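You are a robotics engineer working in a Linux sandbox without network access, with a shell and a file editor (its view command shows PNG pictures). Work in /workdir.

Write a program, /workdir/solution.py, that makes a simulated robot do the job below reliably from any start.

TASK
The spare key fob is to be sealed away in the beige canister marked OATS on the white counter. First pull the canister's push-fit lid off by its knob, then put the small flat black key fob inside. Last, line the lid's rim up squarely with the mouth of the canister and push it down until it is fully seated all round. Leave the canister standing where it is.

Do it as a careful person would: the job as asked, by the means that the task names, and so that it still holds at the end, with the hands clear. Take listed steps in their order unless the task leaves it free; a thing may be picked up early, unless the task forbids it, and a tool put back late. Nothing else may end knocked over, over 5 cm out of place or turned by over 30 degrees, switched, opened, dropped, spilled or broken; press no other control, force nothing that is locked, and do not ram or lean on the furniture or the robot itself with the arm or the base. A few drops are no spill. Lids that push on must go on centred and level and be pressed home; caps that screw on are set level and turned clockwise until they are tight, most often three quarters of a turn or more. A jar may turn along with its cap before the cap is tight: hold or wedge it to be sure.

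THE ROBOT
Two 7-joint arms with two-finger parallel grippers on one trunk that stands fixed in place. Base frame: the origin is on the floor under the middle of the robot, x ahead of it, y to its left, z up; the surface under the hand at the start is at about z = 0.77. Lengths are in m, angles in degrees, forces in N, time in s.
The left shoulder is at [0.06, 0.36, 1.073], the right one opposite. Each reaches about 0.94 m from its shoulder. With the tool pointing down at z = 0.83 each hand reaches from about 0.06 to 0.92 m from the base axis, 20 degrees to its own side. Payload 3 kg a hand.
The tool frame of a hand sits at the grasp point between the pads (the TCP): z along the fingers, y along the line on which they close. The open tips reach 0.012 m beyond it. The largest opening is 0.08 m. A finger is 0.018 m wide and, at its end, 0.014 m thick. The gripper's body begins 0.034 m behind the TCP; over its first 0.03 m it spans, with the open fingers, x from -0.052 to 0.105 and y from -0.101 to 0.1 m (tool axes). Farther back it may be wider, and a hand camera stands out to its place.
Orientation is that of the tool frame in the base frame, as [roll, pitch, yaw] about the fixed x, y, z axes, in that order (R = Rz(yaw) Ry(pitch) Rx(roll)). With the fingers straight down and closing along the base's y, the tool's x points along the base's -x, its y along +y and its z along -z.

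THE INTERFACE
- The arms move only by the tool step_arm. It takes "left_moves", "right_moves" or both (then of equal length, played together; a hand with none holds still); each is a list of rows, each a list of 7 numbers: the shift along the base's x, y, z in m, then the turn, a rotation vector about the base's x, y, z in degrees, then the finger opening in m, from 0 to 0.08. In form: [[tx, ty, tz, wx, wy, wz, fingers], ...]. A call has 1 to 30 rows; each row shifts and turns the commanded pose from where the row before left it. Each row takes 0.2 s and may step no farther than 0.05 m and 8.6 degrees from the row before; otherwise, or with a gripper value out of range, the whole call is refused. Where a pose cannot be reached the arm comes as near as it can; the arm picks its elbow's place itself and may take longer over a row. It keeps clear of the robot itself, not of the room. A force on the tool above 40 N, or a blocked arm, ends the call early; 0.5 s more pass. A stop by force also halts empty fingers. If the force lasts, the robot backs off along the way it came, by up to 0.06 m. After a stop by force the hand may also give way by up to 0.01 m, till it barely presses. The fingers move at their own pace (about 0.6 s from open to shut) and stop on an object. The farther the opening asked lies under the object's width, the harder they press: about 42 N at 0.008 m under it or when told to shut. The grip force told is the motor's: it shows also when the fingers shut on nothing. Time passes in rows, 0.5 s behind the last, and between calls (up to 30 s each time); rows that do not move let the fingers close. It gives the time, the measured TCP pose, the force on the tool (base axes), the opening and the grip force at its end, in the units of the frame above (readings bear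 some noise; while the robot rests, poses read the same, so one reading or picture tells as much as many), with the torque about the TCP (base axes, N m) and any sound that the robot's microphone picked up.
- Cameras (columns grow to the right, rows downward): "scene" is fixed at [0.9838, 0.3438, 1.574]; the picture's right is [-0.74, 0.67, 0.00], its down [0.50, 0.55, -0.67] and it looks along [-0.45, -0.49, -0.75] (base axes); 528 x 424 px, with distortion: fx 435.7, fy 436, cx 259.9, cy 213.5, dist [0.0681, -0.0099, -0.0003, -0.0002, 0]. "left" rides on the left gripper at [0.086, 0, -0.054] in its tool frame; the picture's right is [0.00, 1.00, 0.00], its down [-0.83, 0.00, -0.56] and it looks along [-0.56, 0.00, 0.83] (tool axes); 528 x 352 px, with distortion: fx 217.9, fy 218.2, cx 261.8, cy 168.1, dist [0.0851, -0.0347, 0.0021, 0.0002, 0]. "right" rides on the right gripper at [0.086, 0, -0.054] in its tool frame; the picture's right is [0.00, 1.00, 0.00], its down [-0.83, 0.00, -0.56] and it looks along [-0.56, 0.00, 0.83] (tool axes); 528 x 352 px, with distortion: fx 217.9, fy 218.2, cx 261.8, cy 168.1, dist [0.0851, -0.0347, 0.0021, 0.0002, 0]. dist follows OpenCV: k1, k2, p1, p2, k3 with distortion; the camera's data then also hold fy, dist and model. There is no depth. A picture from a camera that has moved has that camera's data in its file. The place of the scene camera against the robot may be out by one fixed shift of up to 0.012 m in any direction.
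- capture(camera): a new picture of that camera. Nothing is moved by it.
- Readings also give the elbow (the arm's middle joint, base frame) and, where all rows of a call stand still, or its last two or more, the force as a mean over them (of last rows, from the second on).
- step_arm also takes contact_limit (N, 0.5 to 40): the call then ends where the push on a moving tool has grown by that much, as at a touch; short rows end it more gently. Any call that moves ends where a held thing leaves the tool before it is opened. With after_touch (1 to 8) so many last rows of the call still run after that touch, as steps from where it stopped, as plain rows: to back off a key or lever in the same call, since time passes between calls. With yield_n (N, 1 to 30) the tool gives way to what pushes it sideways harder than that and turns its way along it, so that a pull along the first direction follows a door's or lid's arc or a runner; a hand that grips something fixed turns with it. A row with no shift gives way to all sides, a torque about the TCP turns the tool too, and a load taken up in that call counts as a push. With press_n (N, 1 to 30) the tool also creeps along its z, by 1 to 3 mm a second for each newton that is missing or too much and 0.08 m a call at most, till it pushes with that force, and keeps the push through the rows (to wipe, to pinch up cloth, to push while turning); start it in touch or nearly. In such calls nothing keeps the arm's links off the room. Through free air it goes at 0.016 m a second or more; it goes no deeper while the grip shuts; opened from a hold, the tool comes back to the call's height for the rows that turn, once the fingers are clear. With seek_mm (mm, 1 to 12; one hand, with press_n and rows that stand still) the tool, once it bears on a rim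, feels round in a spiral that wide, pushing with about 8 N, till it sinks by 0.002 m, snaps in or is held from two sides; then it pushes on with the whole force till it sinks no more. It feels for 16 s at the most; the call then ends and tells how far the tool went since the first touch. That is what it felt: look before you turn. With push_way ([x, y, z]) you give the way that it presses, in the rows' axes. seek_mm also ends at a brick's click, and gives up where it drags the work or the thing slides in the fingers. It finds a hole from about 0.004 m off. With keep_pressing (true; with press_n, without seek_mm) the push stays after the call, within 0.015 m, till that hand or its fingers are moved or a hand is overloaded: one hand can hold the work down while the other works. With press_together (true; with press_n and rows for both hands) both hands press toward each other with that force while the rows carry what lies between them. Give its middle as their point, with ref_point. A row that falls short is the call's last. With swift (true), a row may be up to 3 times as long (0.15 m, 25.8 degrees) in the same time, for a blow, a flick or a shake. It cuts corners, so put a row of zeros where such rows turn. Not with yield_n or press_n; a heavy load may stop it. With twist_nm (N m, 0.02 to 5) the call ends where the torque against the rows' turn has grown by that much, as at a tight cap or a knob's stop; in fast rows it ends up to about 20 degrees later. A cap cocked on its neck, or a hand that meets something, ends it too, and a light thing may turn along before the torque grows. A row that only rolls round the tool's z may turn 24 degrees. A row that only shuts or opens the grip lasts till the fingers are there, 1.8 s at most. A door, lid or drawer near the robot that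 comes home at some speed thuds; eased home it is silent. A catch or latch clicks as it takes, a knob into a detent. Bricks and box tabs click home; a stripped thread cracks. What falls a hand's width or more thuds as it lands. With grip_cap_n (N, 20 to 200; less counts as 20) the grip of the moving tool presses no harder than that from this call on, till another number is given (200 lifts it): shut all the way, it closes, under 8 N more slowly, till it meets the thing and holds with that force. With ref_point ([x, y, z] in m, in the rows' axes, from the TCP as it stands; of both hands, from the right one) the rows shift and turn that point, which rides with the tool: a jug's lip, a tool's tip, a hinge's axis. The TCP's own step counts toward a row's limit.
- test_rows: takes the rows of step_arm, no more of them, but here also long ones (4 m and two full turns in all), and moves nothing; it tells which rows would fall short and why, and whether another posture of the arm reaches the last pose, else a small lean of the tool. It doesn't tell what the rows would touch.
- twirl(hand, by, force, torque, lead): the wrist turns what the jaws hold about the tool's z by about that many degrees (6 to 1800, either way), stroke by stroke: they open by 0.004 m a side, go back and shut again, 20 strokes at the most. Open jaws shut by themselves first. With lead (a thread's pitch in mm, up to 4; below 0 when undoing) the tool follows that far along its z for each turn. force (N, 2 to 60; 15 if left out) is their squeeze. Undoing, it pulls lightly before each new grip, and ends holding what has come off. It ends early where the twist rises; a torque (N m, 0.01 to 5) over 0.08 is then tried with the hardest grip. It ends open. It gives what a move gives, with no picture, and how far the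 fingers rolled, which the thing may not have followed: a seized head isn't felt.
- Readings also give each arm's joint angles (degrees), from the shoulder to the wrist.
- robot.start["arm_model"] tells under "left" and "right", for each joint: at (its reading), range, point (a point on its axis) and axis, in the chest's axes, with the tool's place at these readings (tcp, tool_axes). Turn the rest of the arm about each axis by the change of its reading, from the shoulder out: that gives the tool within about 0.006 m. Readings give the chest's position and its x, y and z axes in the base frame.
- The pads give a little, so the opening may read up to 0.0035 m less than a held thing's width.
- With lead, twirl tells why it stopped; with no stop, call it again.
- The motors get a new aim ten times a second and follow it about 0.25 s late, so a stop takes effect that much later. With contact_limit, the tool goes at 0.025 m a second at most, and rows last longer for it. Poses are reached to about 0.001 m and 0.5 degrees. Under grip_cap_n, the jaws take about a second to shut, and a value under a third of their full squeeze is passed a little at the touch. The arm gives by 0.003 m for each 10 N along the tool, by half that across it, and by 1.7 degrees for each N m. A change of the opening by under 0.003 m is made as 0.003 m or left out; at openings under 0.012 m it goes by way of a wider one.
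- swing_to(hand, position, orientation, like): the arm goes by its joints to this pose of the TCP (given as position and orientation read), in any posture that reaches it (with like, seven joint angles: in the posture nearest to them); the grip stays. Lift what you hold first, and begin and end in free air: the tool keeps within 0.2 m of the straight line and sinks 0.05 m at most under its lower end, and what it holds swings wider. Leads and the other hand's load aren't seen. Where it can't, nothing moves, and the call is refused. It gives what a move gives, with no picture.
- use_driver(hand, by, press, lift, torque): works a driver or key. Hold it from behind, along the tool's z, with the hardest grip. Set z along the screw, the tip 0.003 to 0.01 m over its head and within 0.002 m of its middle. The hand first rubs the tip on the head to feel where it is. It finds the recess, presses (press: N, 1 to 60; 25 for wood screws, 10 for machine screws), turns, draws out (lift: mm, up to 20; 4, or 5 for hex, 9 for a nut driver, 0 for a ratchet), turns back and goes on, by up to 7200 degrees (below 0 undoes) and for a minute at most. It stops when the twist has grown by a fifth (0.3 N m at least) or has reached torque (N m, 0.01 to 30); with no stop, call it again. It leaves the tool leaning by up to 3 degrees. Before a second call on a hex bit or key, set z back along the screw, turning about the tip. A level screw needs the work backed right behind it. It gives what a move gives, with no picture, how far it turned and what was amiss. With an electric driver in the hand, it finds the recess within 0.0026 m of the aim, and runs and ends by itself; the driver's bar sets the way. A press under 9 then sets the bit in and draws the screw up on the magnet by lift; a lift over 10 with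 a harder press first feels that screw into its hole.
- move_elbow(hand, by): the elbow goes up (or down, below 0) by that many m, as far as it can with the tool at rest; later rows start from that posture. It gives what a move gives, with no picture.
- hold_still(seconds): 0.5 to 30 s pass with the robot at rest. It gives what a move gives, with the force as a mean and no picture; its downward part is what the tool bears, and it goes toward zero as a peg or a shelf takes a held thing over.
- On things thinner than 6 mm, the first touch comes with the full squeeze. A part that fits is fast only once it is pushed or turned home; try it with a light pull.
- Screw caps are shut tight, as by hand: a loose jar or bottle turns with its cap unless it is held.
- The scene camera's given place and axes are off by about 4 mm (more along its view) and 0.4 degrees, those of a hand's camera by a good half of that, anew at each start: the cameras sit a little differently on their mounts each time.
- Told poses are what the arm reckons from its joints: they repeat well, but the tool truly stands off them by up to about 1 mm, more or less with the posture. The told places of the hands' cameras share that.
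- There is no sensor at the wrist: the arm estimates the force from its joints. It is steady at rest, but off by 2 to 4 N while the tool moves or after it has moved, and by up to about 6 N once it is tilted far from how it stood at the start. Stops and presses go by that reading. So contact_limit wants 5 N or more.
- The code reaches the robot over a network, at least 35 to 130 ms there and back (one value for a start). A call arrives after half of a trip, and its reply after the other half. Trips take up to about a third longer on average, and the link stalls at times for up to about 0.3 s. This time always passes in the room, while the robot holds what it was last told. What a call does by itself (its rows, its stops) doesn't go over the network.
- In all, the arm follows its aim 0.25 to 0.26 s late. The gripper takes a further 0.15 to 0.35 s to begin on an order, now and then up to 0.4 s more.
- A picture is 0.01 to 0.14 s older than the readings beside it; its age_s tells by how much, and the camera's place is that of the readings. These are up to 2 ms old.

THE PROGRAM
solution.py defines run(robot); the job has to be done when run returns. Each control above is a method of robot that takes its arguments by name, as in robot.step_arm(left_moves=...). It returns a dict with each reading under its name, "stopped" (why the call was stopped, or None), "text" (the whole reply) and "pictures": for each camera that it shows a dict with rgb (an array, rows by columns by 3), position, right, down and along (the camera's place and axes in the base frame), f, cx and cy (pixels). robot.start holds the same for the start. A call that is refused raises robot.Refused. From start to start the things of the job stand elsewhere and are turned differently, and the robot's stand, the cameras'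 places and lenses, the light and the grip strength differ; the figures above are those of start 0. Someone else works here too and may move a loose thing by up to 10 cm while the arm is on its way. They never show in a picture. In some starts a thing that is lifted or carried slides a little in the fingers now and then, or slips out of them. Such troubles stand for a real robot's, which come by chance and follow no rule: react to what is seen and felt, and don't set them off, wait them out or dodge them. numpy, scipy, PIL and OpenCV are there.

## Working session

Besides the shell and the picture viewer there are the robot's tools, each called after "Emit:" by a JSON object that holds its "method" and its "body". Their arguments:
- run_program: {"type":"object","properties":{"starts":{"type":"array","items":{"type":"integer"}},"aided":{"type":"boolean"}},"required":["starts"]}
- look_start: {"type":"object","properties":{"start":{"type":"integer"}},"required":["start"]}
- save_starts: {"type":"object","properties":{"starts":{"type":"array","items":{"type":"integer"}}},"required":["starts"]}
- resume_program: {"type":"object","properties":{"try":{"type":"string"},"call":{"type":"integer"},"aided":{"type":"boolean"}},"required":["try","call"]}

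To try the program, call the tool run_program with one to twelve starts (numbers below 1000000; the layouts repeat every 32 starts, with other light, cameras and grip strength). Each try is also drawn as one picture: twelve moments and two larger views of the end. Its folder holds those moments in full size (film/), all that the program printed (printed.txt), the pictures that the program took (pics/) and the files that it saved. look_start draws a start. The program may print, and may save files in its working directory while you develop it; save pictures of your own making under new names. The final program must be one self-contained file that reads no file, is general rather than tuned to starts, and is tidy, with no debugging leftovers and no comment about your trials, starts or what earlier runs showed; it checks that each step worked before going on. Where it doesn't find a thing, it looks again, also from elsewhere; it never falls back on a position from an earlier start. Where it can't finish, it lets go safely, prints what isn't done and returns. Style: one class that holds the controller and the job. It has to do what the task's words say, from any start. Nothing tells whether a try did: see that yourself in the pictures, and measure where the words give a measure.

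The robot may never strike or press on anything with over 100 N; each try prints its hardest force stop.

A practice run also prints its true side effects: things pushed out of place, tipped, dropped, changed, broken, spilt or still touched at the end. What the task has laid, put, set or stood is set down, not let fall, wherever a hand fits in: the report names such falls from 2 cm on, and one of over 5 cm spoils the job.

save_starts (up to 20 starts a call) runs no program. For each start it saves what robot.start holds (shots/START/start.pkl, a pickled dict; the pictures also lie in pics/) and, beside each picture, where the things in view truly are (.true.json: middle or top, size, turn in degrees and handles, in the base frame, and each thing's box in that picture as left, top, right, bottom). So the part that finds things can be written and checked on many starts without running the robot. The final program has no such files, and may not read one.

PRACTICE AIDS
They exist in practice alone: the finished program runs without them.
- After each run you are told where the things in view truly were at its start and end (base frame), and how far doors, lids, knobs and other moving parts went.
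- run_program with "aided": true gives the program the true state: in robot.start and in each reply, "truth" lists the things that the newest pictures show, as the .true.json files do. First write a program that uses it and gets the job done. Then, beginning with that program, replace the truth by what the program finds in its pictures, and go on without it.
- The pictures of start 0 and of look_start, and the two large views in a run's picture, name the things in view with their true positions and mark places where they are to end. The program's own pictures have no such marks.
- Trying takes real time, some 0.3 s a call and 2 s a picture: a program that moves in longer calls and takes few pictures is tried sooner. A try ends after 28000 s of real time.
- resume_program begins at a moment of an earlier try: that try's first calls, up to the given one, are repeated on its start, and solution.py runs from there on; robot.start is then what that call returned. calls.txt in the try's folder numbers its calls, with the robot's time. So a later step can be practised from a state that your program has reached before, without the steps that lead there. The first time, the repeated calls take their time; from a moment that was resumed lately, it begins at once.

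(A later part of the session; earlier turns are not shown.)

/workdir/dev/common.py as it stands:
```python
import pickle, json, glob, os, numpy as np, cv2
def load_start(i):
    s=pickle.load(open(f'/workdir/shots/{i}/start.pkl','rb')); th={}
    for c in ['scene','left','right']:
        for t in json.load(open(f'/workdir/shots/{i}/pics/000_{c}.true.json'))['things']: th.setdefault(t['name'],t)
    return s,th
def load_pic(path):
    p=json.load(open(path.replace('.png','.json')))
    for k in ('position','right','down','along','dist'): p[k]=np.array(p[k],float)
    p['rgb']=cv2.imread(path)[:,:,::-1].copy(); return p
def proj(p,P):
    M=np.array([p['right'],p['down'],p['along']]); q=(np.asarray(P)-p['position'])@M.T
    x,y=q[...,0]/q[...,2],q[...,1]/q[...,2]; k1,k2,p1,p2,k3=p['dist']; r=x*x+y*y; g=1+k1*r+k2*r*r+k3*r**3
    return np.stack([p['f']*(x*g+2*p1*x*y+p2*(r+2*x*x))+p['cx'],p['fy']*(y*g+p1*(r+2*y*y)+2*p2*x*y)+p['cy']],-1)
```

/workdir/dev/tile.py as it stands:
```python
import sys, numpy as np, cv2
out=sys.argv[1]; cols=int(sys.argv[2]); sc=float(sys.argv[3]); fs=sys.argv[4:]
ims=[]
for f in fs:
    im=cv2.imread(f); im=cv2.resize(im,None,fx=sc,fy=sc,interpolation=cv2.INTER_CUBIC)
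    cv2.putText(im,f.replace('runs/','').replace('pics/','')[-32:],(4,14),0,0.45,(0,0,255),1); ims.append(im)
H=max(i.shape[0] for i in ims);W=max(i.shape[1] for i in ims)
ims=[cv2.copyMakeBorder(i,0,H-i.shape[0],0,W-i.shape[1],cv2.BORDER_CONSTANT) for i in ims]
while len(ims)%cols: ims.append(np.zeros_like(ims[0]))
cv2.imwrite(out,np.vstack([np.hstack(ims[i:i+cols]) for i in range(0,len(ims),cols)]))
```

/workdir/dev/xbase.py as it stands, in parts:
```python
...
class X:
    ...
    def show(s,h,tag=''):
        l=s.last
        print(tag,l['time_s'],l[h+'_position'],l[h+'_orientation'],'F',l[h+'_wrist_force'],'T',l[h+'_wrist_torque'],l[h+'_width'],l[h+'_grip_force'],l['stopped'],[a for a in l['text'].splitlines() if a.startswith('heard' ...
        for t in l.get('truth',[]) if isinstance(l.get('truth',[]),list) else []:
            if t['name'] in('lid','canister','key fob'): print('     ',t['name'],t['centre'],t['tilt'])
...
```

View /workdir/dev/t.png

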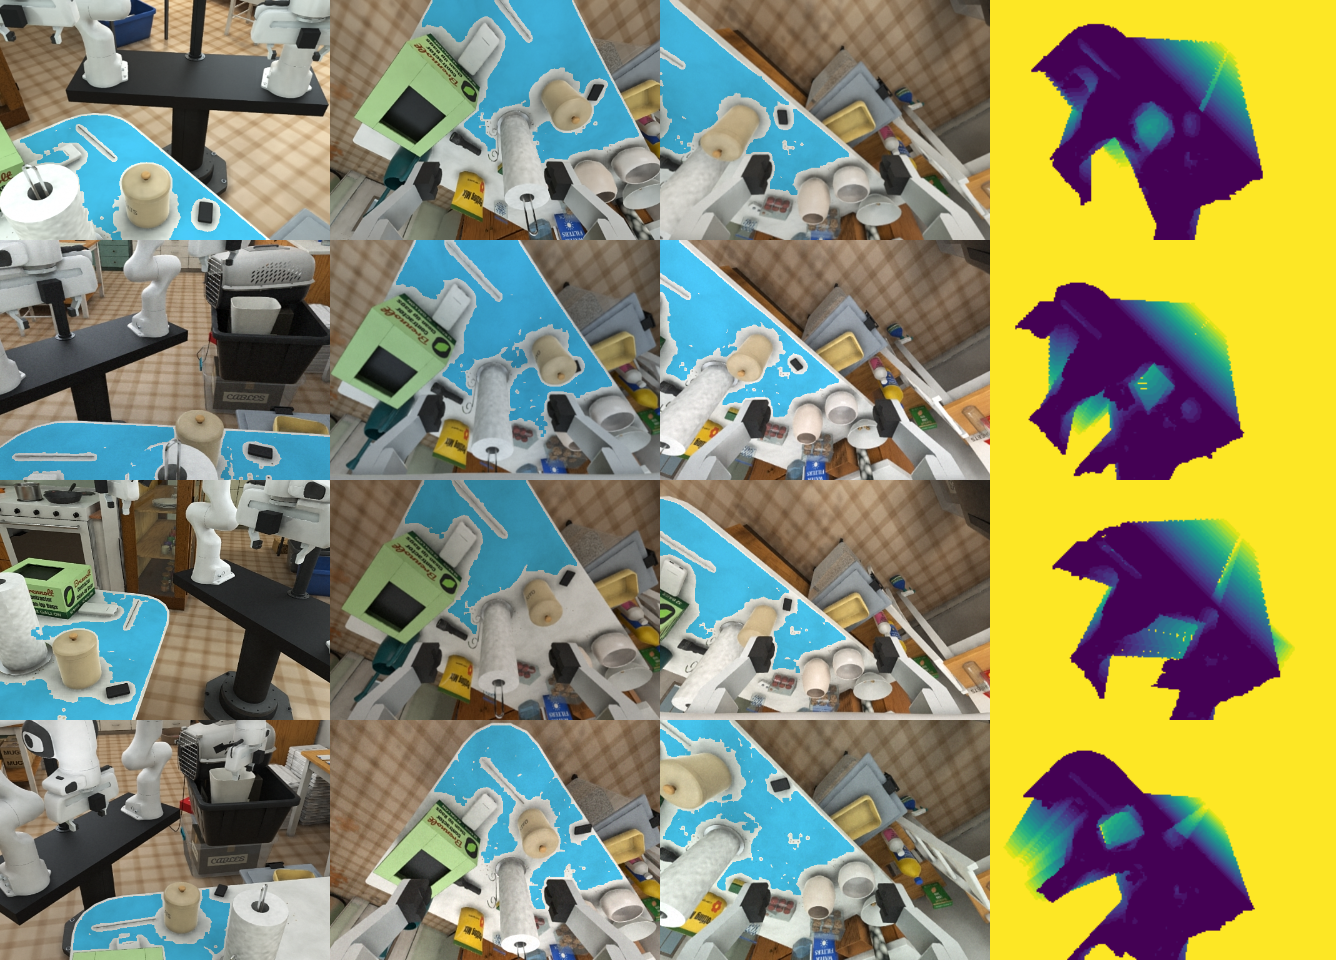

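```bash
cd /workdir/dev; python reach.py | tail -n +4 | cut -c1-200; python - <<'E'
import pickle
s=pickle.load(open('/workdir/shots/0/start.pkl','rb')); print([k for k in s]); print({k:(v if k!='rgb' else v.shape) for k,v in s['pictures']['scene'].items()})
print([ (j['range']) for j in s['arm_model']['left']['joints']] if 'joints' in s['arm_model']['left'] else s['arm_model']['left'])
E
grep -h -i -E "stop|touch|left the" ../runs/00[3-7]*/printed.txt | sed -E 's/.*\] [0-9.]+ [0-9.]+ //' | sed -E 's/[0-9.]+/N/g' | sort | uniq -c | sort -rn | head -20; cat ../runs/007_start15/printed.txt | tail -42 | cut -c1-230
```

```text
0 0.807 W rel 130 mis  0 t-20 q7 112 q6 43 | L rel-139 mis  0 t -6 q7-136 q6 57 | W rel -49 mis  0 t  6 q7 -53 q6 59 | L rel  40 mis  0 t  6 q7  43 q6 57
7 0.815 W rel-175 mis  0 t -6 q7-175 q6 56 | L rel -65 mis 20 t 18 q7 -78 q6 56 | W rel   4 mis  0 t  6 q7   4 q6 56 | L rel 114 mis 20 t-18 q7 101 q6 56
8 0.825 W rel -55 mis  0 t 18 q7 -68 q6 54 | L rel  34 mis  0 t 12 q7  40 q6 51 | W rel 124 mis  0 t-18 q7 111 q6 54 | L rel-145 mis  0 t-12 q7-139 q6 51
12 0.818 W rel  61 mis-10 t 16 q7  72 q6 56 | L rel-198 mis  0 t -8 q7-200 q6 53 | W rel-118 mis-10 t-16 q7-107 q6 56 | L rel -18 mis  0 t  8 q7 -20 q6 53
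13 0.817 W rel-174 mis  0 t -8 q7-173 q6 52 | L rel -64 mis 20 t 18 q7 -77 q6 57 | W rel   5 mis  0 t  8 q7   6 q6 52 | L rel 115 mis 20 t-18 q7 102 q6 57
14 0.848 W rel-208 mis  0 t-38 q7 111 q6 23 | L rel-128 mis-10 t-36 q7 -98 q6 45 | W rel  -8 mis 20 t 18 q7 -11 q6 42
15 0.807 W rel-216 mis  0 t-30 q7 109 q6 28 | L rel-126 mis  0 t -6 q7-122 q6 59 | W rel -36 mis  0 t  6 q7 -39 q6 56 | L rel  53 mis  0 t  6 q7  57 q6 59
16 0.850 W rel 129 mis 20 t-36 q7  99 q6 44 | L rel-160 mis  0 t-20 q7-152 q6 41 | L rel   0 mis-20 t 18 q7   0 q6 42
18 0.851 L rel-203 mis  0 t-42 q7 108 q6 17 | W rel-133 mis-20 t-32 q7-107 q6 43
19 0.875 W rel-146 mis-20 t-46 q7-100 q6 29 | L rel-206 mis 10 t-44 q7 111 q6 22
20 0.862 L rel-170 mis  0 t-24 q7-166 q6 35
21 0.874 W rel-145 mis  0 t-44 q7-103 q6 31 | L rel-215 mis 20 t-44 q7 103 q6 31
24 0.859 L rel-201 mis  0 t-44 q7 108 q6 15 | W rel-131 mis-20 t-46 q7 -88 q6 43
27 0.874 L rel-207 mis 20 t-44 q7 109 q6 23 | W rel-147 mis-10 t-42 q7-109 q6 30
30 0.803 W rel-175 mis  0 t -4 q7-175 q6 56 | L rel -75 mis 10 t 10 q7 -82 q6 61 | W rel   4 mis  0 t  4 q7   4 q6 56 | L rel 104 mis 10 t-10 q7  97 q6 61
['stopped', 'text', 'time_s', 'left_position', 'left_orientation', 'left_wrist_force', 'left_wrist_torque', 'left_width', 'left_grip_force', 'left_joint angles', 'left_elbow', 'right_position', 'right_orientation', 'right_wrist_force', 'right_wrist_torque', 'right_width', 'right_grip_force', 'right_joint angles', 'right_elbow', 'chest position', 'chest axes', 'pictures', 'arm_model']
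{'position': array([0.9838, 0.3438, 1.574 ]), 'right': array([-0.7418,  0.6706,  0.    ]), 'down': array([ 0.5002,  0.5533, -0.666 ]), 'along': array([-0.4467, -0.4941, -0.7459]), 'f': 435.7, 'cx': 259.9, 'cy': 213.5, 'fy': 436.0, 'dist': array([ 0.0681, -0.0099, -0.0003, -0.0002,  0.    ]), 'model': 'radial', 'age_s': 0.078, 'rgb': (424, 528, 3)}
{'at': [6.37, 2.15, 3.9, 107.94, -0.14, 69.86, 10.35], 'range': [[-164.0, 164.0], [-99.0, 99.0], [-164.0, 164.0], [6.0, 174.0], [-164.0, 164.0], [-33.0, 179.0], [-209.0, 119.0]], 'point': [[0.06, 0.36, 0.0], [0.06, 0.36, 0.0], [0.0718, 0.3587, 0.3158], [0.1529, 0.344, 0.3127], [0.5356, 0.2745, 0.2583], [0.5356, 0.2745, 0.2583], [0.6223, 0.2587, 0.1514]], 'axis': [[0.0, 0.0, -1.0], [0.111, 0.9938, 0.0], [-0.0373, 0.0042, -0.9993], [0.1783, 0.984, -0.0025], [-0.924, 0.1683, 0.3434], [0.1791, 0.9838, -0.0002], [-0.0008, 0.0004, 1.0]], 'slides': [False, False, False, False, False, False, False], 'tcp': [0.6224, 0.2587, 0.0514], 'tool_axes': [[-1.0, -0.0006, -0.0008], [-0.0006, 1.0, -0.0004], [0.0008, -0.0004, -1.0]]}
     10 stopped in row N (right hand): the force on the tool changed by as much as was asked; the commanded pose now lies on the row's line, as far along as the tool got []
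      3 stopped in row N (right hand): the force on the tool changed by as much as was asked; the commanded pose now lies on the row's line, as far along as the tool got ['heard: snap']
      2 {'stopped': None, 'text': 'every row is in reach', 'every row is in reach': '', 'pictures': {}}
      2 stopped in row N (left hand): the force on the tool changed by as much as was asked; the commanded pose now lies on the row's line, as far along as the tool got []
      1 {'stopped': None, 'text': 'left hand would fall short: row N (row N: the arm is stretched; short by N m and N degrees; no clear posture reaches the last pose from here)', 'left hand would fall short': 'row N (row N: the arm is stretched; short by N m and N degrees; no clear posture reaches the last pose from here)', 'pictures': {}}
      1 {'stopped': None, 'text': 'left hand would fall short: row N (row N: joint N at its end (N is at the shoulder); short by N m and N degrees; another posture of the arm reaches the last pose)', 'left hand would fall short': 'row N (row N: joint N at its end (N is at the shoulder); short by N m and N degrees; another posture of the arm reaches the last pose)', 'pictures': {}}
      1 dict_keys(['stopped', 'text', 'time_s', 'left_position', 'left_orientation', 'left_wrist_force', 'left_wrist_torque', 'left_width', 'left_grip_force', 'left_joint angles', 'left_elbow', 'right_position', 'right_orientation', 'right_wrist_force', 'right_wrist_torque', 'right_width', 'right_grip_force', 'right_joint angles', 'right_elbow', "right joints allow a turn about the tool's z of", 'chest position', 'chest axes', 'truth', 'pictures'])
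      key fob [0.8, 0.039, 0.776] 0
      lid [0.615, -0.309, 0.948] 0
 19.2 [0.6256, -0.2585, 0.9678] [-180.0, -0.1, 180.0] F [-0.4, -0.5, -1.4] T [0.01, -0.24, -0.03] 0.0201 24.2 None []
      canister [0.645, -0.158, 0.837] 0
      key fob [0.8, 0.039, 0.776] 0
      lid [0.625, -0.259, 0.948] 0
 20.3 [0.6356, -0.2079, 0.9684] [-179.9, 0.0, -179.9] F [0.3, -2.2, -0.7] T [0.15, -0.26, -0.05] 0.0201 24.2 None []
      canister [0.645, -0.158, 0.837] 0
      key fob [0.8, 0.039, 0.776] 0
      lid [0.636, -0.208, 0.948] 0
 21.5 [0.6455, -0.1582, 0.9677] [-180.0, 0.0, 180.0] F [0.3, -1.7, -1.3] T [0.03, -0.11, 0.03] 0.0201 24.3 None []
      canister [0.645, -0.158, 0.837] 0
      key fob [0.8, 0.039, 0.776] 0
      lid [0.646, -0.158, 0.948] 0
 22.5 [0.6454, -0.1583, 0.9507] [-180.0, 0.0, 180.0] F [0.7, -0.9, -0.2] T [0.09, 0.03, 0.09] 0.0201 24.0 None []
      canister [0.645, -0.158, 0.837] 0
      key fob [0.8, 0.039, 0.776] 0
      lid [0.645, -0.158, 0.931] 0
 25.5 [0.6453, -0.1582, 0.9334] [-180.0, -0.1, 180.0] F [-0.3, -2.4, -0.2] T [0.31, -0.03, 0.07] 0.0201 23.8 stopped in row 11 (right hand): the force on the tool changed by as much as was asked; the commanded pose now lies on the
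      canister [0.645, -0.158, 0.837] 0
      key fob [0.8, 0.039, 0.776] 0
      lid [0.645, -0.158, 0.913] 0
 26.4 [0.6454, -0.1581, 0.9329] [-180.0, 0.0, 180.0] F [-2.2, -2.7, 4.8] T [0.29, -0.09, 0.08] 0.0201 24.2 None ['heard: snap']
      canister [0.645, -0.158, 0.837] 0
      key fob [0.8, 0.039, 0.776] 0
      lid [0.645, -0.158, 0.913] 0
 27.4 [0.6456, -0.158, 0.9329] [-180.0, 0.1, 180.0] F [-3.4, -3.1, 10.1] T [0.26, -0.06, 0.07] 0.0201 23.9 None []
      canister [0.646, -0.158, 0.837] 0
      key fob [0.8, 0.039, 0.776] 0
      lid [0.646, -0.158, 0.913] 0
 28.7 [0.6447, -0.1583, 0.9325] [-180.0, -0.1, 180.0] F [-0.8, -1.8, -0.2] T [0.25, -0.03, 0.02] 0.0201 24.1 None ['heard: pop']
      canister [0.645, -0.158, 0.837] 0
      key fob [0.8, 0.039, 0.776] 0
      lid [0.645, -0.158, 0.913] 0
 29.9 [0.6448, -0.1582, 0.9336] [-180.0, -0.1, 180.0] F [-0.6, -1.8, 0.3] T [0.18, -0.07, 0.11] 0.0502 0.0 None []
      canister [0.645, -0.158, 0.837] 0
      key fob [0.8, 0.039, 0.776] 0
      lid [0.645, -0.158, 0.914] 0
 31.0 [0.6449, -0.1584, 0.9832] [-180.0, -0.1, 180.0] F [-0.2, -1.2, 1.4] T [0.23, -0.11, -0.09] 0.0502 0.1 None []
      canister [0.645, -0.158, 0.837] 0
      key fob [0.8, 0.039, 0.776] 0
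      lid [0.645, -0.158, 0.914] 0
```

```bash
cd /workdir; ls runs/004_start1/pics/*.png runs/005_start3/pics/*.png | tr '\n' ' '; python dev/tile.py dev/t.png 4 0.6 $(ls runs/005_start3/pics/*left.png | tail -6) $(ls runs/007_start8/pics/*right.png | tail -6)
```

```text
runs/004_start1/pics/000_left.png runs/004_start1/pics/000_right.png runs/004_start1/pics/000_scene.png runs/004_start1/pics/013_right.png runs/004_start1/pics/016_right.png runs/004_start1/pics/017_scene.png runs/004_start1/pics/019_left.png runs/004_start1/pics/021_left.png runs/004_start1/pics/025_left.png runs/004_start1/pics/028_left.png runs/004_start1/pics/031_left.png runs/004_start1/pics/033_left.png runs/004_start1/pics/036_left.png runs/004_start1/pics/038_left.png runs/004_start1/pics/039_scene.png runs/004_start1/pics/043_left.png runs/004_start1/pics/046_left.png runs/004_start1/pics/051_right.png runs/004_start1/pics/070_right.png runs/005_start3/pics/000_left.png runs/005_start3/pics/000_right.png runs/005_start3/pics/000_scene.png runs/005_start3/pics/014_left.png runs/005_start3/pics/016_left.png runs/005_start3/pics/018_left.png runs/005_start3/pics/021_left.png runs/005_start3/pics/024_left.png runs/005_start3/pics/026_left.png runs/005_start3/pics/031_right.png runs/005_start3/pics/051_right.png 
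```

View /workdir/dev/t.png

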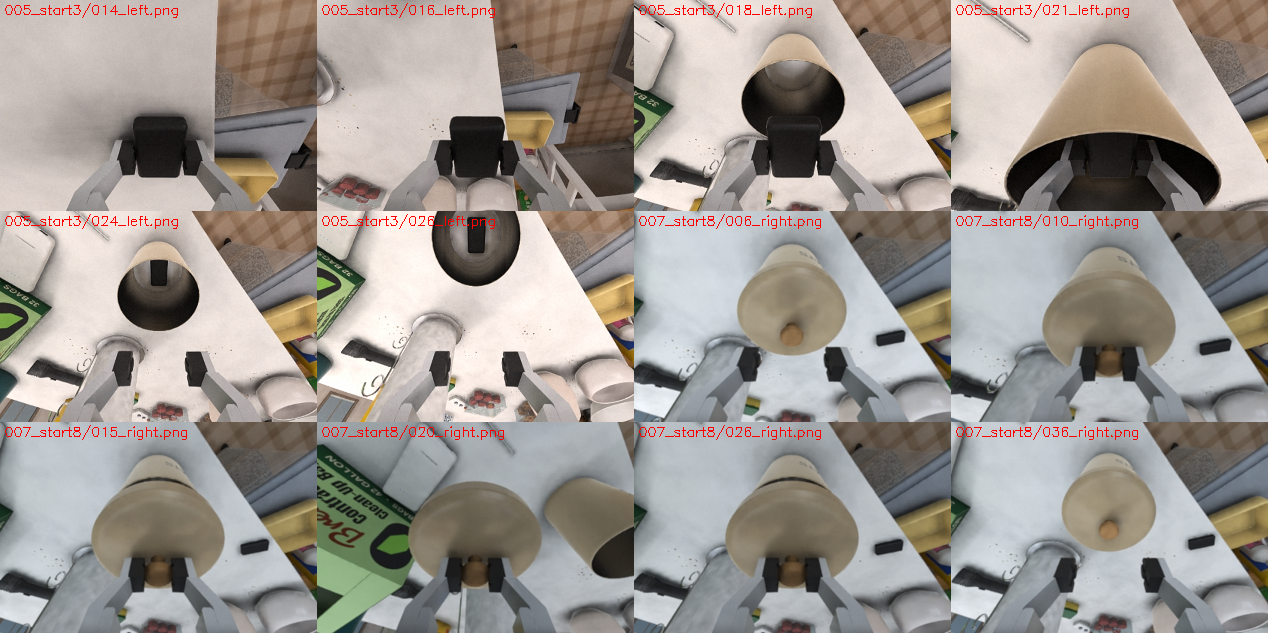

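```bash
mkdir -p /workdir/dev && cat > /workdir/dev/clean.py <<'E'
"""Pull the lid off the oats canister, put the key fob in and press the lid home again.

A pose is [x, y, z, yaw, lean, roll] in metres and degrees. A hand's own frame is its tool frame set
upright: z points from the grasp point to the wrist, the fingers close along y, the camera sits at -x.
"""
from types import SimpleNamespace

import cv2
import numpy as np
from scipy.spatial.transform import Rotation

# The robot.
SIDE = {"left": 1, "right": -1}
SHOULDER = {hand: np.array([0.06, 0.36 * side, 1.073]) for hand, side in SIDE.items()}
UPRIGHT = np.diag([-1.0, 1.0, -1.0])
CAMERA = np.array([-0.086, 0.0, 0.054])
UPPER_ARM, FOREARM, FOREARM_BEND = 0.3266, 0.3928, np.radians(12.1)
WRIST_UP, WRIST_BACK = 0.207, 0.088
WRIST_REACH = 0.714
WRIST_ROLL = (-203, 113)

# The things. The lid's frame is at the middle of its knob, the canister's at the middle of its mouth.
COUNTER = 0.77
CAN_RADIUS, MOUTH_RADIUS, CAN_HEIGHT = 0.0532, 0.0524, 0.135
LID_RADIUS, LID_OVERLAP = 0.055, 0.014
LID_PROFILE = [(0, 0), (0.055, 0), (0.055, 0.0158), (0.0527, 0.0185), (0.0486, 0.0213), (0.03, 0.0252), (0, 0.0268)]
KNOB_UP, KNOB_RADIUS, KNOB_HALF_HEIGHT = 0.039, 0.0108, 0.007
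FOB_SIZE = np.array([0.060, 0.035, 0.012])
RIM = COUNTER + CAN_HEIGHT
KNOB_SEATED = RIM - LID_OVERLAP + KNOB_UP
KNOB_LYING = COUNTER + KNOB_UP
FOB_LYING = COUNTER + FOB_SIZE[2] / 2

# How each thing stands out from above: a patch of one shade within a ring of another.
BRIGHT, WARM, RED = 0, 1, 2
CUES = {
    "lid": dict(heights=(KNOB_SEATED, KNOB_LYING), channel=WARM, sign=1, patch=0.008, ring=(0.018, 0.035),
                contrast=0.08, shades=((0.3, 1.0), (0.12, 0.6)), yaws=(0,)),
    "canister": dict(heights=(RIM,), channel=BRIGHT, sign=-1, patch=0.048, ring=(0.058, 0.07),
                     contrast=0.4, shades=((-5.0, -0.6), (-0.7, 0.3)), yaws=(0,)),
    "fob": dict(heights=(FOB_LYING,), channel=BRIGHT, sign=-1, patch=0.018, ring=(0.045, 0.06),
                contrast=0.5, shades=((-5.0, -0.8),), yaws=(0, 45, 90, 135)),
}

# The work space, as a grid of cells with levels above the counter.
CELL = 0.004
CORNER = np.array([0.25, -0.7])
GRID = np.stack(np.meshgrid(np.arange(225), np.arange(325), indexing="ij"), -1) * CELL + CORNER
LEVELS = np.arange(0, 0.4, 0.025)

HOVER = RIM + 0.085
KNOB_GRIP = 0.003
KNOB_OPENING = 0.05
TOUCH = 6.0
PRESS, PRESS_MOST = 15.0, 36.0
ATTEMPTS = 6


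class SealFob:
    """The controller and the job. A step that goes wrong raises RuntimeError and is tried again."""

    def __init__(self, robot):
        self.robot = robot
        self.state = robot.start
        self.opening = {hand: 0.08 for hand in SIDE}
        self.mount = {hand: np.zeros(3) for hand in SIDE}
        self.models = self.make_models()
        self.things = {}
        self.held = None
        self.snapped = True
        self.bare = np.zeros(GRID.shape[:2], bool)
        self.heights = np.full(GRID.shape[:2], np.inf)
        self.room = np.ones((len(LEVELS), *GRID.shape[:2]))

    # ---------------------------------------------------------------- geometry

    @staticmethod
    def turn(pose):
        """The rotation matrix of one pose or of many."""
        return Rotation.from_euler("ZYX", np.asarray(pose)[..., 3:] * [1, -1, 1], degrees=True).as_matrix()

    @staticmethod
    def angles(matrix, near):
        """Yaw, lean and roll of a rotation, with the yaw counted on from a nearby one."""
        yaw, pitch, roll = Rotation.from_matrix(matrix).as_euler("ZYX", degrees=True)
        return np.array([near + (yaw - near + 180) % 360 - 180, -pitch, roll])

    @staticmethod
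    def unit(vectors):
        return vectors / (np.linalg.norm(vectors, axis=-1, keepdims=True) + 1e-12)

    @staticmethod
    def apart(a, b):
        """The distance between places as seen from above."""
        return np.hypot(a[..., 0] - b[..., 0], a[..., 1] - b[..., 1])

    @staticmethod
    def shifted(pose, up):
        return pose + [0, 0, up, 0, 0, 0]

    @staticmethod
    def raised(pose):
        """The pose lifted to the height at which the hands travel."""
        return np.concatenate([pose[..., :2], np.maximum(pose[..., 2:3], HOVER), pose[..., 3:]], -1)

    @staticmethod
    def bearing(hand, place):
        away = place[..., :2] - SHOULDER[hand][:2]
        return np.degrees(np.arctan2(away[..., 1], away[..., 0]))

    def to_base(self, points, pose):
        return points @ np.swapaxes(self.turn(pose), -1, -2) + pose[..., None, :3]

    def to_own(self, points, pose):
        return (points - pose[:3]) @ self.turn(pose)

    @staticmethod
    def make_models():
        """Each thing as solids, the topmost first, each with a flag that says whether it looks dark."""
        def solid(profile, count, outline=lambda cos, sin: 1.0):
            angle = np.arange(count) * 2 * np.pi / count
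            ring = np.c_[np.cos(angle), np.sin(angle)] * np.reshape(outline(np.cos(angle), np.sin(angle)), (-1, 1))
            return np.array([np.c_[radius * ring, np.full(count, z)] for radius, z in profile])

        def rounded_box(cos, sin):
            return ((2 * cos / FOB_SIZE[0]) ** 10 + (2 * sin / FOB_SIZE[1]) ** 10) ** -0.1

        half = FOB_SIZE[2] / 2
        knob = [(KNOB_RADIUS * np.sin(a), -KNOB_HALF_HEIGHT * np.cos(a)) for a in np.linspace(0, np.pi, 9)]
        wall = [(0, -CAN_HEIGHT), *((CAN_RADIUS, z) for z in np.linspace(-CAN_HEIGHT, 0, 20)), (0, 0)]
        fob = [(0, -half), (0.95, -half), (1, -half / 2), (1, half / 2), (0.95, half), (0, half)]
        return {
            "lid": [(solid(knob, 24), False), (solid([(r, z - KNOB_UP) for r, z in LID_PROFILE], 96), False)],
            "canister": [(solid([(0, -1e-6), (MOUTH_RADIUS, 0), (0, 1e-6)], 96), True), (solid(wall, 48), False)],
            "fob": [(solid(fob, 64, rounded_box), True)],
        }

    @staticmethod
    def block(lower, upper, spacing):
        """Points on the solid between two level rectangles, each (z, x from, x to, y from, y to)."""
        sizes = (upper[0] - lower[0], lower[2] - lower[1], lower[4] - lower[3])
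        steps = [np.linspace(0, 1, 2 + int(abs(size) / spacing)) for size in sizes]
        shares = np.stack(np.meshgrid(*steps), -1).reshape(-1, 3)
        up, along, across = shares[(shares % 1 == 0).any(1)].T
        z, x0, x1, y0, y1 = np.outer(lower, 1 - up) + np.outer(upper, up)
        return np.c_[x0 + (x1 - x0) * along, y0 + (y1 - y0) * across, z]

    def finger_blocks(self, opening, spacing=0.006):
        blocks = []
        for side in (1, -1):
            tip, pad, root = [(z, -0.0095, 0.0095, side * (opening / 2 + inner), side * (opening / 2 + outer))
                              for z, inner, outer in ((-0.012, 0, 0.0145), (0.008, 0, 0.016), (0.04, 0.012, 0.034))]
            blocks += [self.block(tip, pad, spacing), self.block(pad, root, spacing)]
        return blocks

    def body_blocks(self, spacing=0.012):
        """The gripper's housing, its plug, the camera and the wrist."""
        boxes = [(0.034, 0.10, -0.032, 0.032, 0.102), (0.040, 0.10, 0.025, 0.053, 0.025),
                 (0.034, 0.08, -0.107, -0.032, 0.025), (0.10, 0.30, -0.05, 0.05, 0.05)]
        return [self.block((z0, x0, x1, -y, y), (z1, x0, x1, -y, y), spacing) for z0, z1, x0, x1, y in boxes]

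    # ---------------------------------------------------------------- pictures

    @staticmethod
    def project(view, points):
        """The pixels of base-frame points; those that the lens can't show land far outside the picture."""
        x, y, depth = np.moveaxis((points - view.eye) @ view.axes.T, -1, 0)
        x, y = x / np.maximum(depth, 1e-3), y / np.maximum(depth, 1e-3)
        k1, k2, p1, p2, k3 = view.dist
        r = x * x + y * y
        gain = 1 + r * (k1 + r * (k2 + r * k3))
        bent = np.stack([x * gain + 2 * p1 * x * y + p2 * (r + 2 * x * x),
                         y * gain + 2 * p2 * x * y + p1 * (r + 2 * y * y)], -1)
        return np.where(((r < 2.5) & (depth > 1e-3))[..., None], bent * view.focal + view.centre, -1e4)

    @staticmethod
    def sample(image, pixels):
        """The image's values at a table of pixels, NaN outside it."""
        return cv2.remap(np.ascontiguousarray(image, np.float32), pixels.astype(np.float32), None,
                         cv2.INTER_LINEAR, borderValue=(np.nan,) * 4)

    def from_above(self, view, image, height):
        return self.sample(image, self.project(view, np.dstack([GRID, np.full(GRID.shape[:2], height)])))

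    def covered(self, view, points, margin=3):
        """The mask of what a convex solid covers in the picture."""
        mask = np.zeros(view.tone.shape[:2], np.uint8)
        pixels = self.project(view, points.reshape(-1, 3))
        pixels = np.rint(pixels[pixels[:, 0] > -1e3]).astype(np.int32)
        if len(pixels) > 2:
            hull = cv2.convexHull(pixels)
            cv2.fillConvexPoly(mask, hull, 1)
            if margin:
                cv2.polylines(mask, [hull], True, int(margin > 0), 2 * abs(margin))
        return mask > 0

    def look(self, camera, picture=None):
        """A picture with its camera, its shades against the white of the counter, and what the hands hide."""
        if picture is None:
            picture = self.robot.capture(camera=camera)["pictures"][camera]
        view = SimpleNamespace(
            camera=camera, eye=np.array(picture["position"], float), dist=picture.get("dist", np.zeros(5)),
            axes=np.array([picture["right"], picture["down"], picture["along"]]),
            focal=np.array([picture["f"], picture.get("fy", picture["f"])]),
            centre=np.array([picture["cx"], picture["cy"]]))
        if camera in SIDE:
            view.eye += self.turn(self.pose(camera)) @ self.mount[camera]

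        rgb = cv2.GaussianBlur(picture["rgb"].astype(np.float32), (0, 0), 0.6)
        logs = np.log(cv2.GaussianBlur(rgb, (0, 0), 0.8) + 4)
        tone = np.dstack([logs.mean(2), logs[..., 0] - logs[..., 2], logs[..., 0] - logs[..., 1]])
        shades = self.from_above(view, tone, COUNTER).reshape(-1, 3)
        shades = shades[(abs(shades[:, WARM]) < 0.2) & (abs(shades[:, RED]) < 0.1)]
        if len(shades) < 100:
            shades = tone.reshape(-1, 3)
        white = np.median(shades[shades[:, BRIGHT] > np.percentile(shades[:, BRIGHT], 85) - 0.15], 0)
        view.tone = tone - white
        view.colour = np.dstack([rgb.mean(2) / 2, rgb[..., 0] - rgb[..., 2]]) / np.exp(white[BRIGHT])

        view.hidden = np.zeros(tone.shape[:2], bool)
        for hand in SIDE:
            blocks = self.finger_blocks(self.width(hand), 0.02) + (self.body_blocks(0.05) if hand != camera else [])
            for block in blocks:
                view.hidden |= self.covered(view, self.to_base(block, self.pose(hand)), 4)
        return view

    def outline(self, view, name, pose, hidden):
        """The visible pieces of a thing's outline, as pairs of points in its own frame, and which bound a dark part."""
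        eye = self.to_own(view.eye, pose)
        pieces, dark = [], []
        for mesh, is_dark in self.models[name]:
            beside = np.roll(mesh, -1, 1)
            normals = np.cross(beside[1:] - mesh[:-1], mesh[1:] - beside[:-1])
            facing = (normals * (eye - (mesh[1:] + beside[:-1]) / 2)).sum(-1) > 0
            level, upright = facing[1:] != facing[:-1], facing != np.roll(facing, 1, 1)
            ends = np.stack([np.r_[mesh[1:-1][level], mesh[:-1][upright]],
                             np.r_[beside[1:-1][level], mesh[1:][upright]]], 1)
            pixels = self.project(view, self.to_base(ends.mean(1), pose))
            visible = self.sample(hidden, pixels[None])[0] == 0
            pieces.append(ends[visible])
            dark.append(np.full(visible.sum(), is_dark))
            hidden = hidden | self.covered(view, self.to_base(mesh, pose))
        return np.concatenate(pieces), np.concatenate(dark)

    def edges(self, view, pixels, normals, dark, search):
        """How far along each outward normal the strongest edge lies, and whether it is a clear one."""
        steps = np.arange(-search - 1, search + 1.01, 0.25)
        lines = pixels[:, None] + steps[:, None] * normals[:, None]
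        tangents = normals[:, None, ::-1] * [1.5, -1.5]
        profile = np.mean([self.sample(view.colour, lines + k * tangents) for k in (-1, 0, 1)], 0)
        inner, rise = profile[:, :-8], profile[:, 8:] - profile[:, :-8]
        strength = np.where(dark[:, None], rise[..., 0] * (inner[..., 0] < 0.27), np.linalg.norm(rise, axis=2))
        strength = np.nan_to_num(strength)
        peak = strength.max(1, keepdims=True)
        near = abs(np.arange(strength.shape[1]) - strength.argmax(1)[:, None]) <= 6
        weight = np.maximum(strength - 0.8 * peak, 0) * near + 1e-12
        return (weight * steps[4:-4]).sum(1) / weight.sum(1), peak[:, 0] > 0.025

    def fit(self, view, outline, pose, spread, searches):
        """Move a pose till its outline lies on edges; also gives the matched share and length (pixels) of it."""
        prior, pose, spread = np.array(pose, float), np.array(pose, float), np.array(spread, float)
        nudges = np.diag([1e-4] * 3 + [0.1] * 3)
        for search in searches:
            ends, dark = outline(pose)
            if len(ends) < 8:
                return pose, 0.0, 0.0
            points = ends.mean(1)
            pixels = self.project(view, self.to_base(points, pose))
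            span = np.diff(self.project(view, self.to_base(ends, pose)), axis=1)[:, 0]
            length = np.minimum(np.linalg.norm(span, axis=1), 6)
            normals = self.unit(span[:, ::-1] * [1, -1])
            inside = self.project(view, self.to_base(points * [0.9, 0.9, 1], pose))
            normals *= np.where(((pixels - inside) * normals).sum(1) < 0, -1, 1)[:, None]
            offset, clear = self.edges(view, pixels, normals, dark, search)
            moved = self.project(view, self.to_base(points, pose + nudges)) - pixels
            slope = (moved * normals).sum(-1).T / nudges.diagonal() * spread
            miss = np.zeros(len(offset))
            for _ in range(6):
                weight = clear * length / 10 / (1 + (4 * miss / search) ** 2)
                step = np.linalg.solve(slope.T @ (slope * weight[:, None]) + np.eye(6),
                                       slope.T @ (weight * offset) + (prior - pose) / spread)
                miss = offset - slope @ step
            pose += step * spread
        matched = (length * (clear & (abs(miss) < 0.8))).sum()
        return pose, matched / length.sum(), matched

    def measure(self, view, name, pose, spread=None, hidden=None, searches=(9, 6, 4, 2.5, 2.5, 2.5)):
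        """Fit a thing to a picture; gives its pose and a score, which is 0 where shape or shade are wrong."""
        hidden = view.hidden if hidden is None else view.hidden | hidden
        if spread is None:
            spread = [0.02, 0.02, 0.001, 60, 0.3, 0.3]
        pose, share, matched = self.fit(view, lambda at: self.outline(view, name, at, hidden), pose, spread, searches)
        if share < 0.5 or matched < 30:
            return pose, 0.0
        for (mesh, _), (low, high) in zip(self.models[name], CUES[name]["shades"]):
            area = self.covered(view, self.to_base(mesh, pose), -1)
            shades = view.tone[area & ~hidden, CUES[name]["channel"]]
            if len(shades) > 8 and not low < np.median(shades) < high:
                return pose, 0.0
            hidden = hidden | area
        return pose, share

    @staticmethod
    def mean_around(image, inner, outer):
        """For each cell, the mean of the known values from one radius to another; NaN where few are known."""
        steps = np.arange(-int(outer / CELL), int(outer / CELL) + 1) * CELL
        radius = np.hypot(*np.meshgrid(steps, steps))
        kernel = ((radius >= inner) & (radius <= outer)).astype(np.float32)
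        known = cv2.filter2D(np.isfinite(image).astype(np.float32), -1, kernel, borderType=cv2.BORDER_CONSTANT)
        total = cv2.filter2D(np.nan_to_num(image).astype(np.float32), -1, kernel, borderType=cv2.BORDER_CONSTANT)
        return np.where(known > 0.4 * kernel.sum(), total / np.maximum(known, 1), np.nan)

    def detect(self, view, name, hidden=None):
        """All sightings of a thing in a picture, as (pose, score)."""
        cue = CUES[name]
        unseen = view.hidden if hidden is None else view.hidden | hidden
        shade = np.where(unseen, np.nan, cue["sign"] * view.tone[..., cue["channel"]])
        sightings = []
        for height in cue["heights"]:
            top = self.from_above(view, shade, height)
            contrast = np.nan_to_num(self.mean_around(top, 0, cue["patch"]) - self.mean_around(top, *cue["ring"]))
            peaks = (contrast > cue["contrast"]) & (contrast == cv2.dilate(contrast, np.ones((15, 15))))
            for place in GRID[peaks][np.argsort(-contrast[peaks])[:8]]:
                fits = [self.measure(view, name, np.r_[place, height, yaw, 0, 0], hidden=hidden) for yaw in cue["yaws"]]
                sightings.append(max(fits, key=lambda fit: fit[1]))
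        return [sighting for sighting in sightings if sighting[1] > 0]

    def calibrate(self, hand, picture):
        """Learn how the camera sits on its mount from where the black finger pads show."""
        view = self.look(hand, picture)
        inner, outer = self.width(hand) / 2 + 0.002, self.width(hand) / 2 + 0.009
        corners = np.array([(-0.0096, inner, -0.0103), (-0.0096, outer, -0.0103), (-0.0096, outer, 0.0036),
                            (0.0096, outer, 0.0036), (0.0096, inner, 0.0036)])
        marks = corners[:-1, None] + np.linspace(0.15, 0.85, 7)[:, None] * np.diff(corners, axis=0)[:, None]
        ends = np.stack([marks[:, :-1], marks[:, 1:]], 2).reshape(-1, 2, 3)
        ends = np.r_[ends, ends * [1, -1, 1]]
        pose = self.pose(hand)
        seen, share, _ = self.fit(view, lambda at: (ends, np.ones(len(ends), bool)), pose,
                                  [0.004] * 3 + [0.01] * 3, (14, 10, 6, 3, 2, 2))
        if share > 0.4:
            self.mount[hand] -= self.to_own(seen[:3], pose)
E
cd /workdir/dev; cat > offline.py <<'E'
from common import *
import importlib.util, sys, time
def load(path='/workdir/dev/clean.py'):
    sp=importlib.util.spec_from_file_location('sol',path); m=importlib.util.module_from_spec(sp); sp.loader.exec_module(m); return m
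S=load()
class R:
    Refused=Exception
    def __init__(s,st): s.start=st
    def test_rows(s,**k): return {'text':'every row is in reach'}
class J(S.SealFob):
    def pose(s,h):
        M=S.Rotation.from_euler('xyz',s.state[h+'_orientation'],degrees=True).as_matrix()@S.UPRIGHT
        return np.r_[s.state[h+'_position'],s.angles(M,0)]
    def width(s,h): return s.state[h+'_width']
np.set_printoptions(precision=2,suppress=True,linewidth=170)
E
cat > t_cal.py <<'E'
from offline import *
X=[]
for i in range(32):
    s,th=load_start(i); j=J(R(s))
    for h in S.SIDE:
        j.calibrate(h,s['pictures'][h]); X.append(j.mount[h]*[-1,1,-1]*1000)
    if i in (4,6,7,8,13,15,17,18): print(i,X[-1])
X=np.array(X); print(X.mean(0),X.std(0),(abs(X).sum(1)==0).sum()); np.save('cal.npy',X)
E
python t_cal.py; python pad.py | tail -9
```

```text
4 [-0.67 -1.07 -1.56]
6 [-3.84 -0.05  2.02]
7 [-0.93 -1.41  1.45]
8 [-1.96 -0.1   0.86]
13 [ 3.55 -0.24  0.1 ]
15 [1.21 1.34 0.88]
17 [ 0.41 -1.74  2.1 ]
18 [ 3.25 -0.36  1.57]
[0.42 0.15 0.47] [2.16 1.69 2.65] 0
[1.99769624 1.59904343 2.50299734] [5.11679294 4.1379782  6.99580306]
4 [-0.29 -0.53 -2.42]
6 [-4.37  0.43  1.34]
7 [-1.6  -1.06  0.72]
8 [-2.82 -0.55  0.12]
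13 [ 3.07  0.43 -0.5 ]
15 [ 0.98  1.48 -0.32]
17 [ 0.59 -1.75  1.37]
18 [ 2.37 -0.4   0.76]
```

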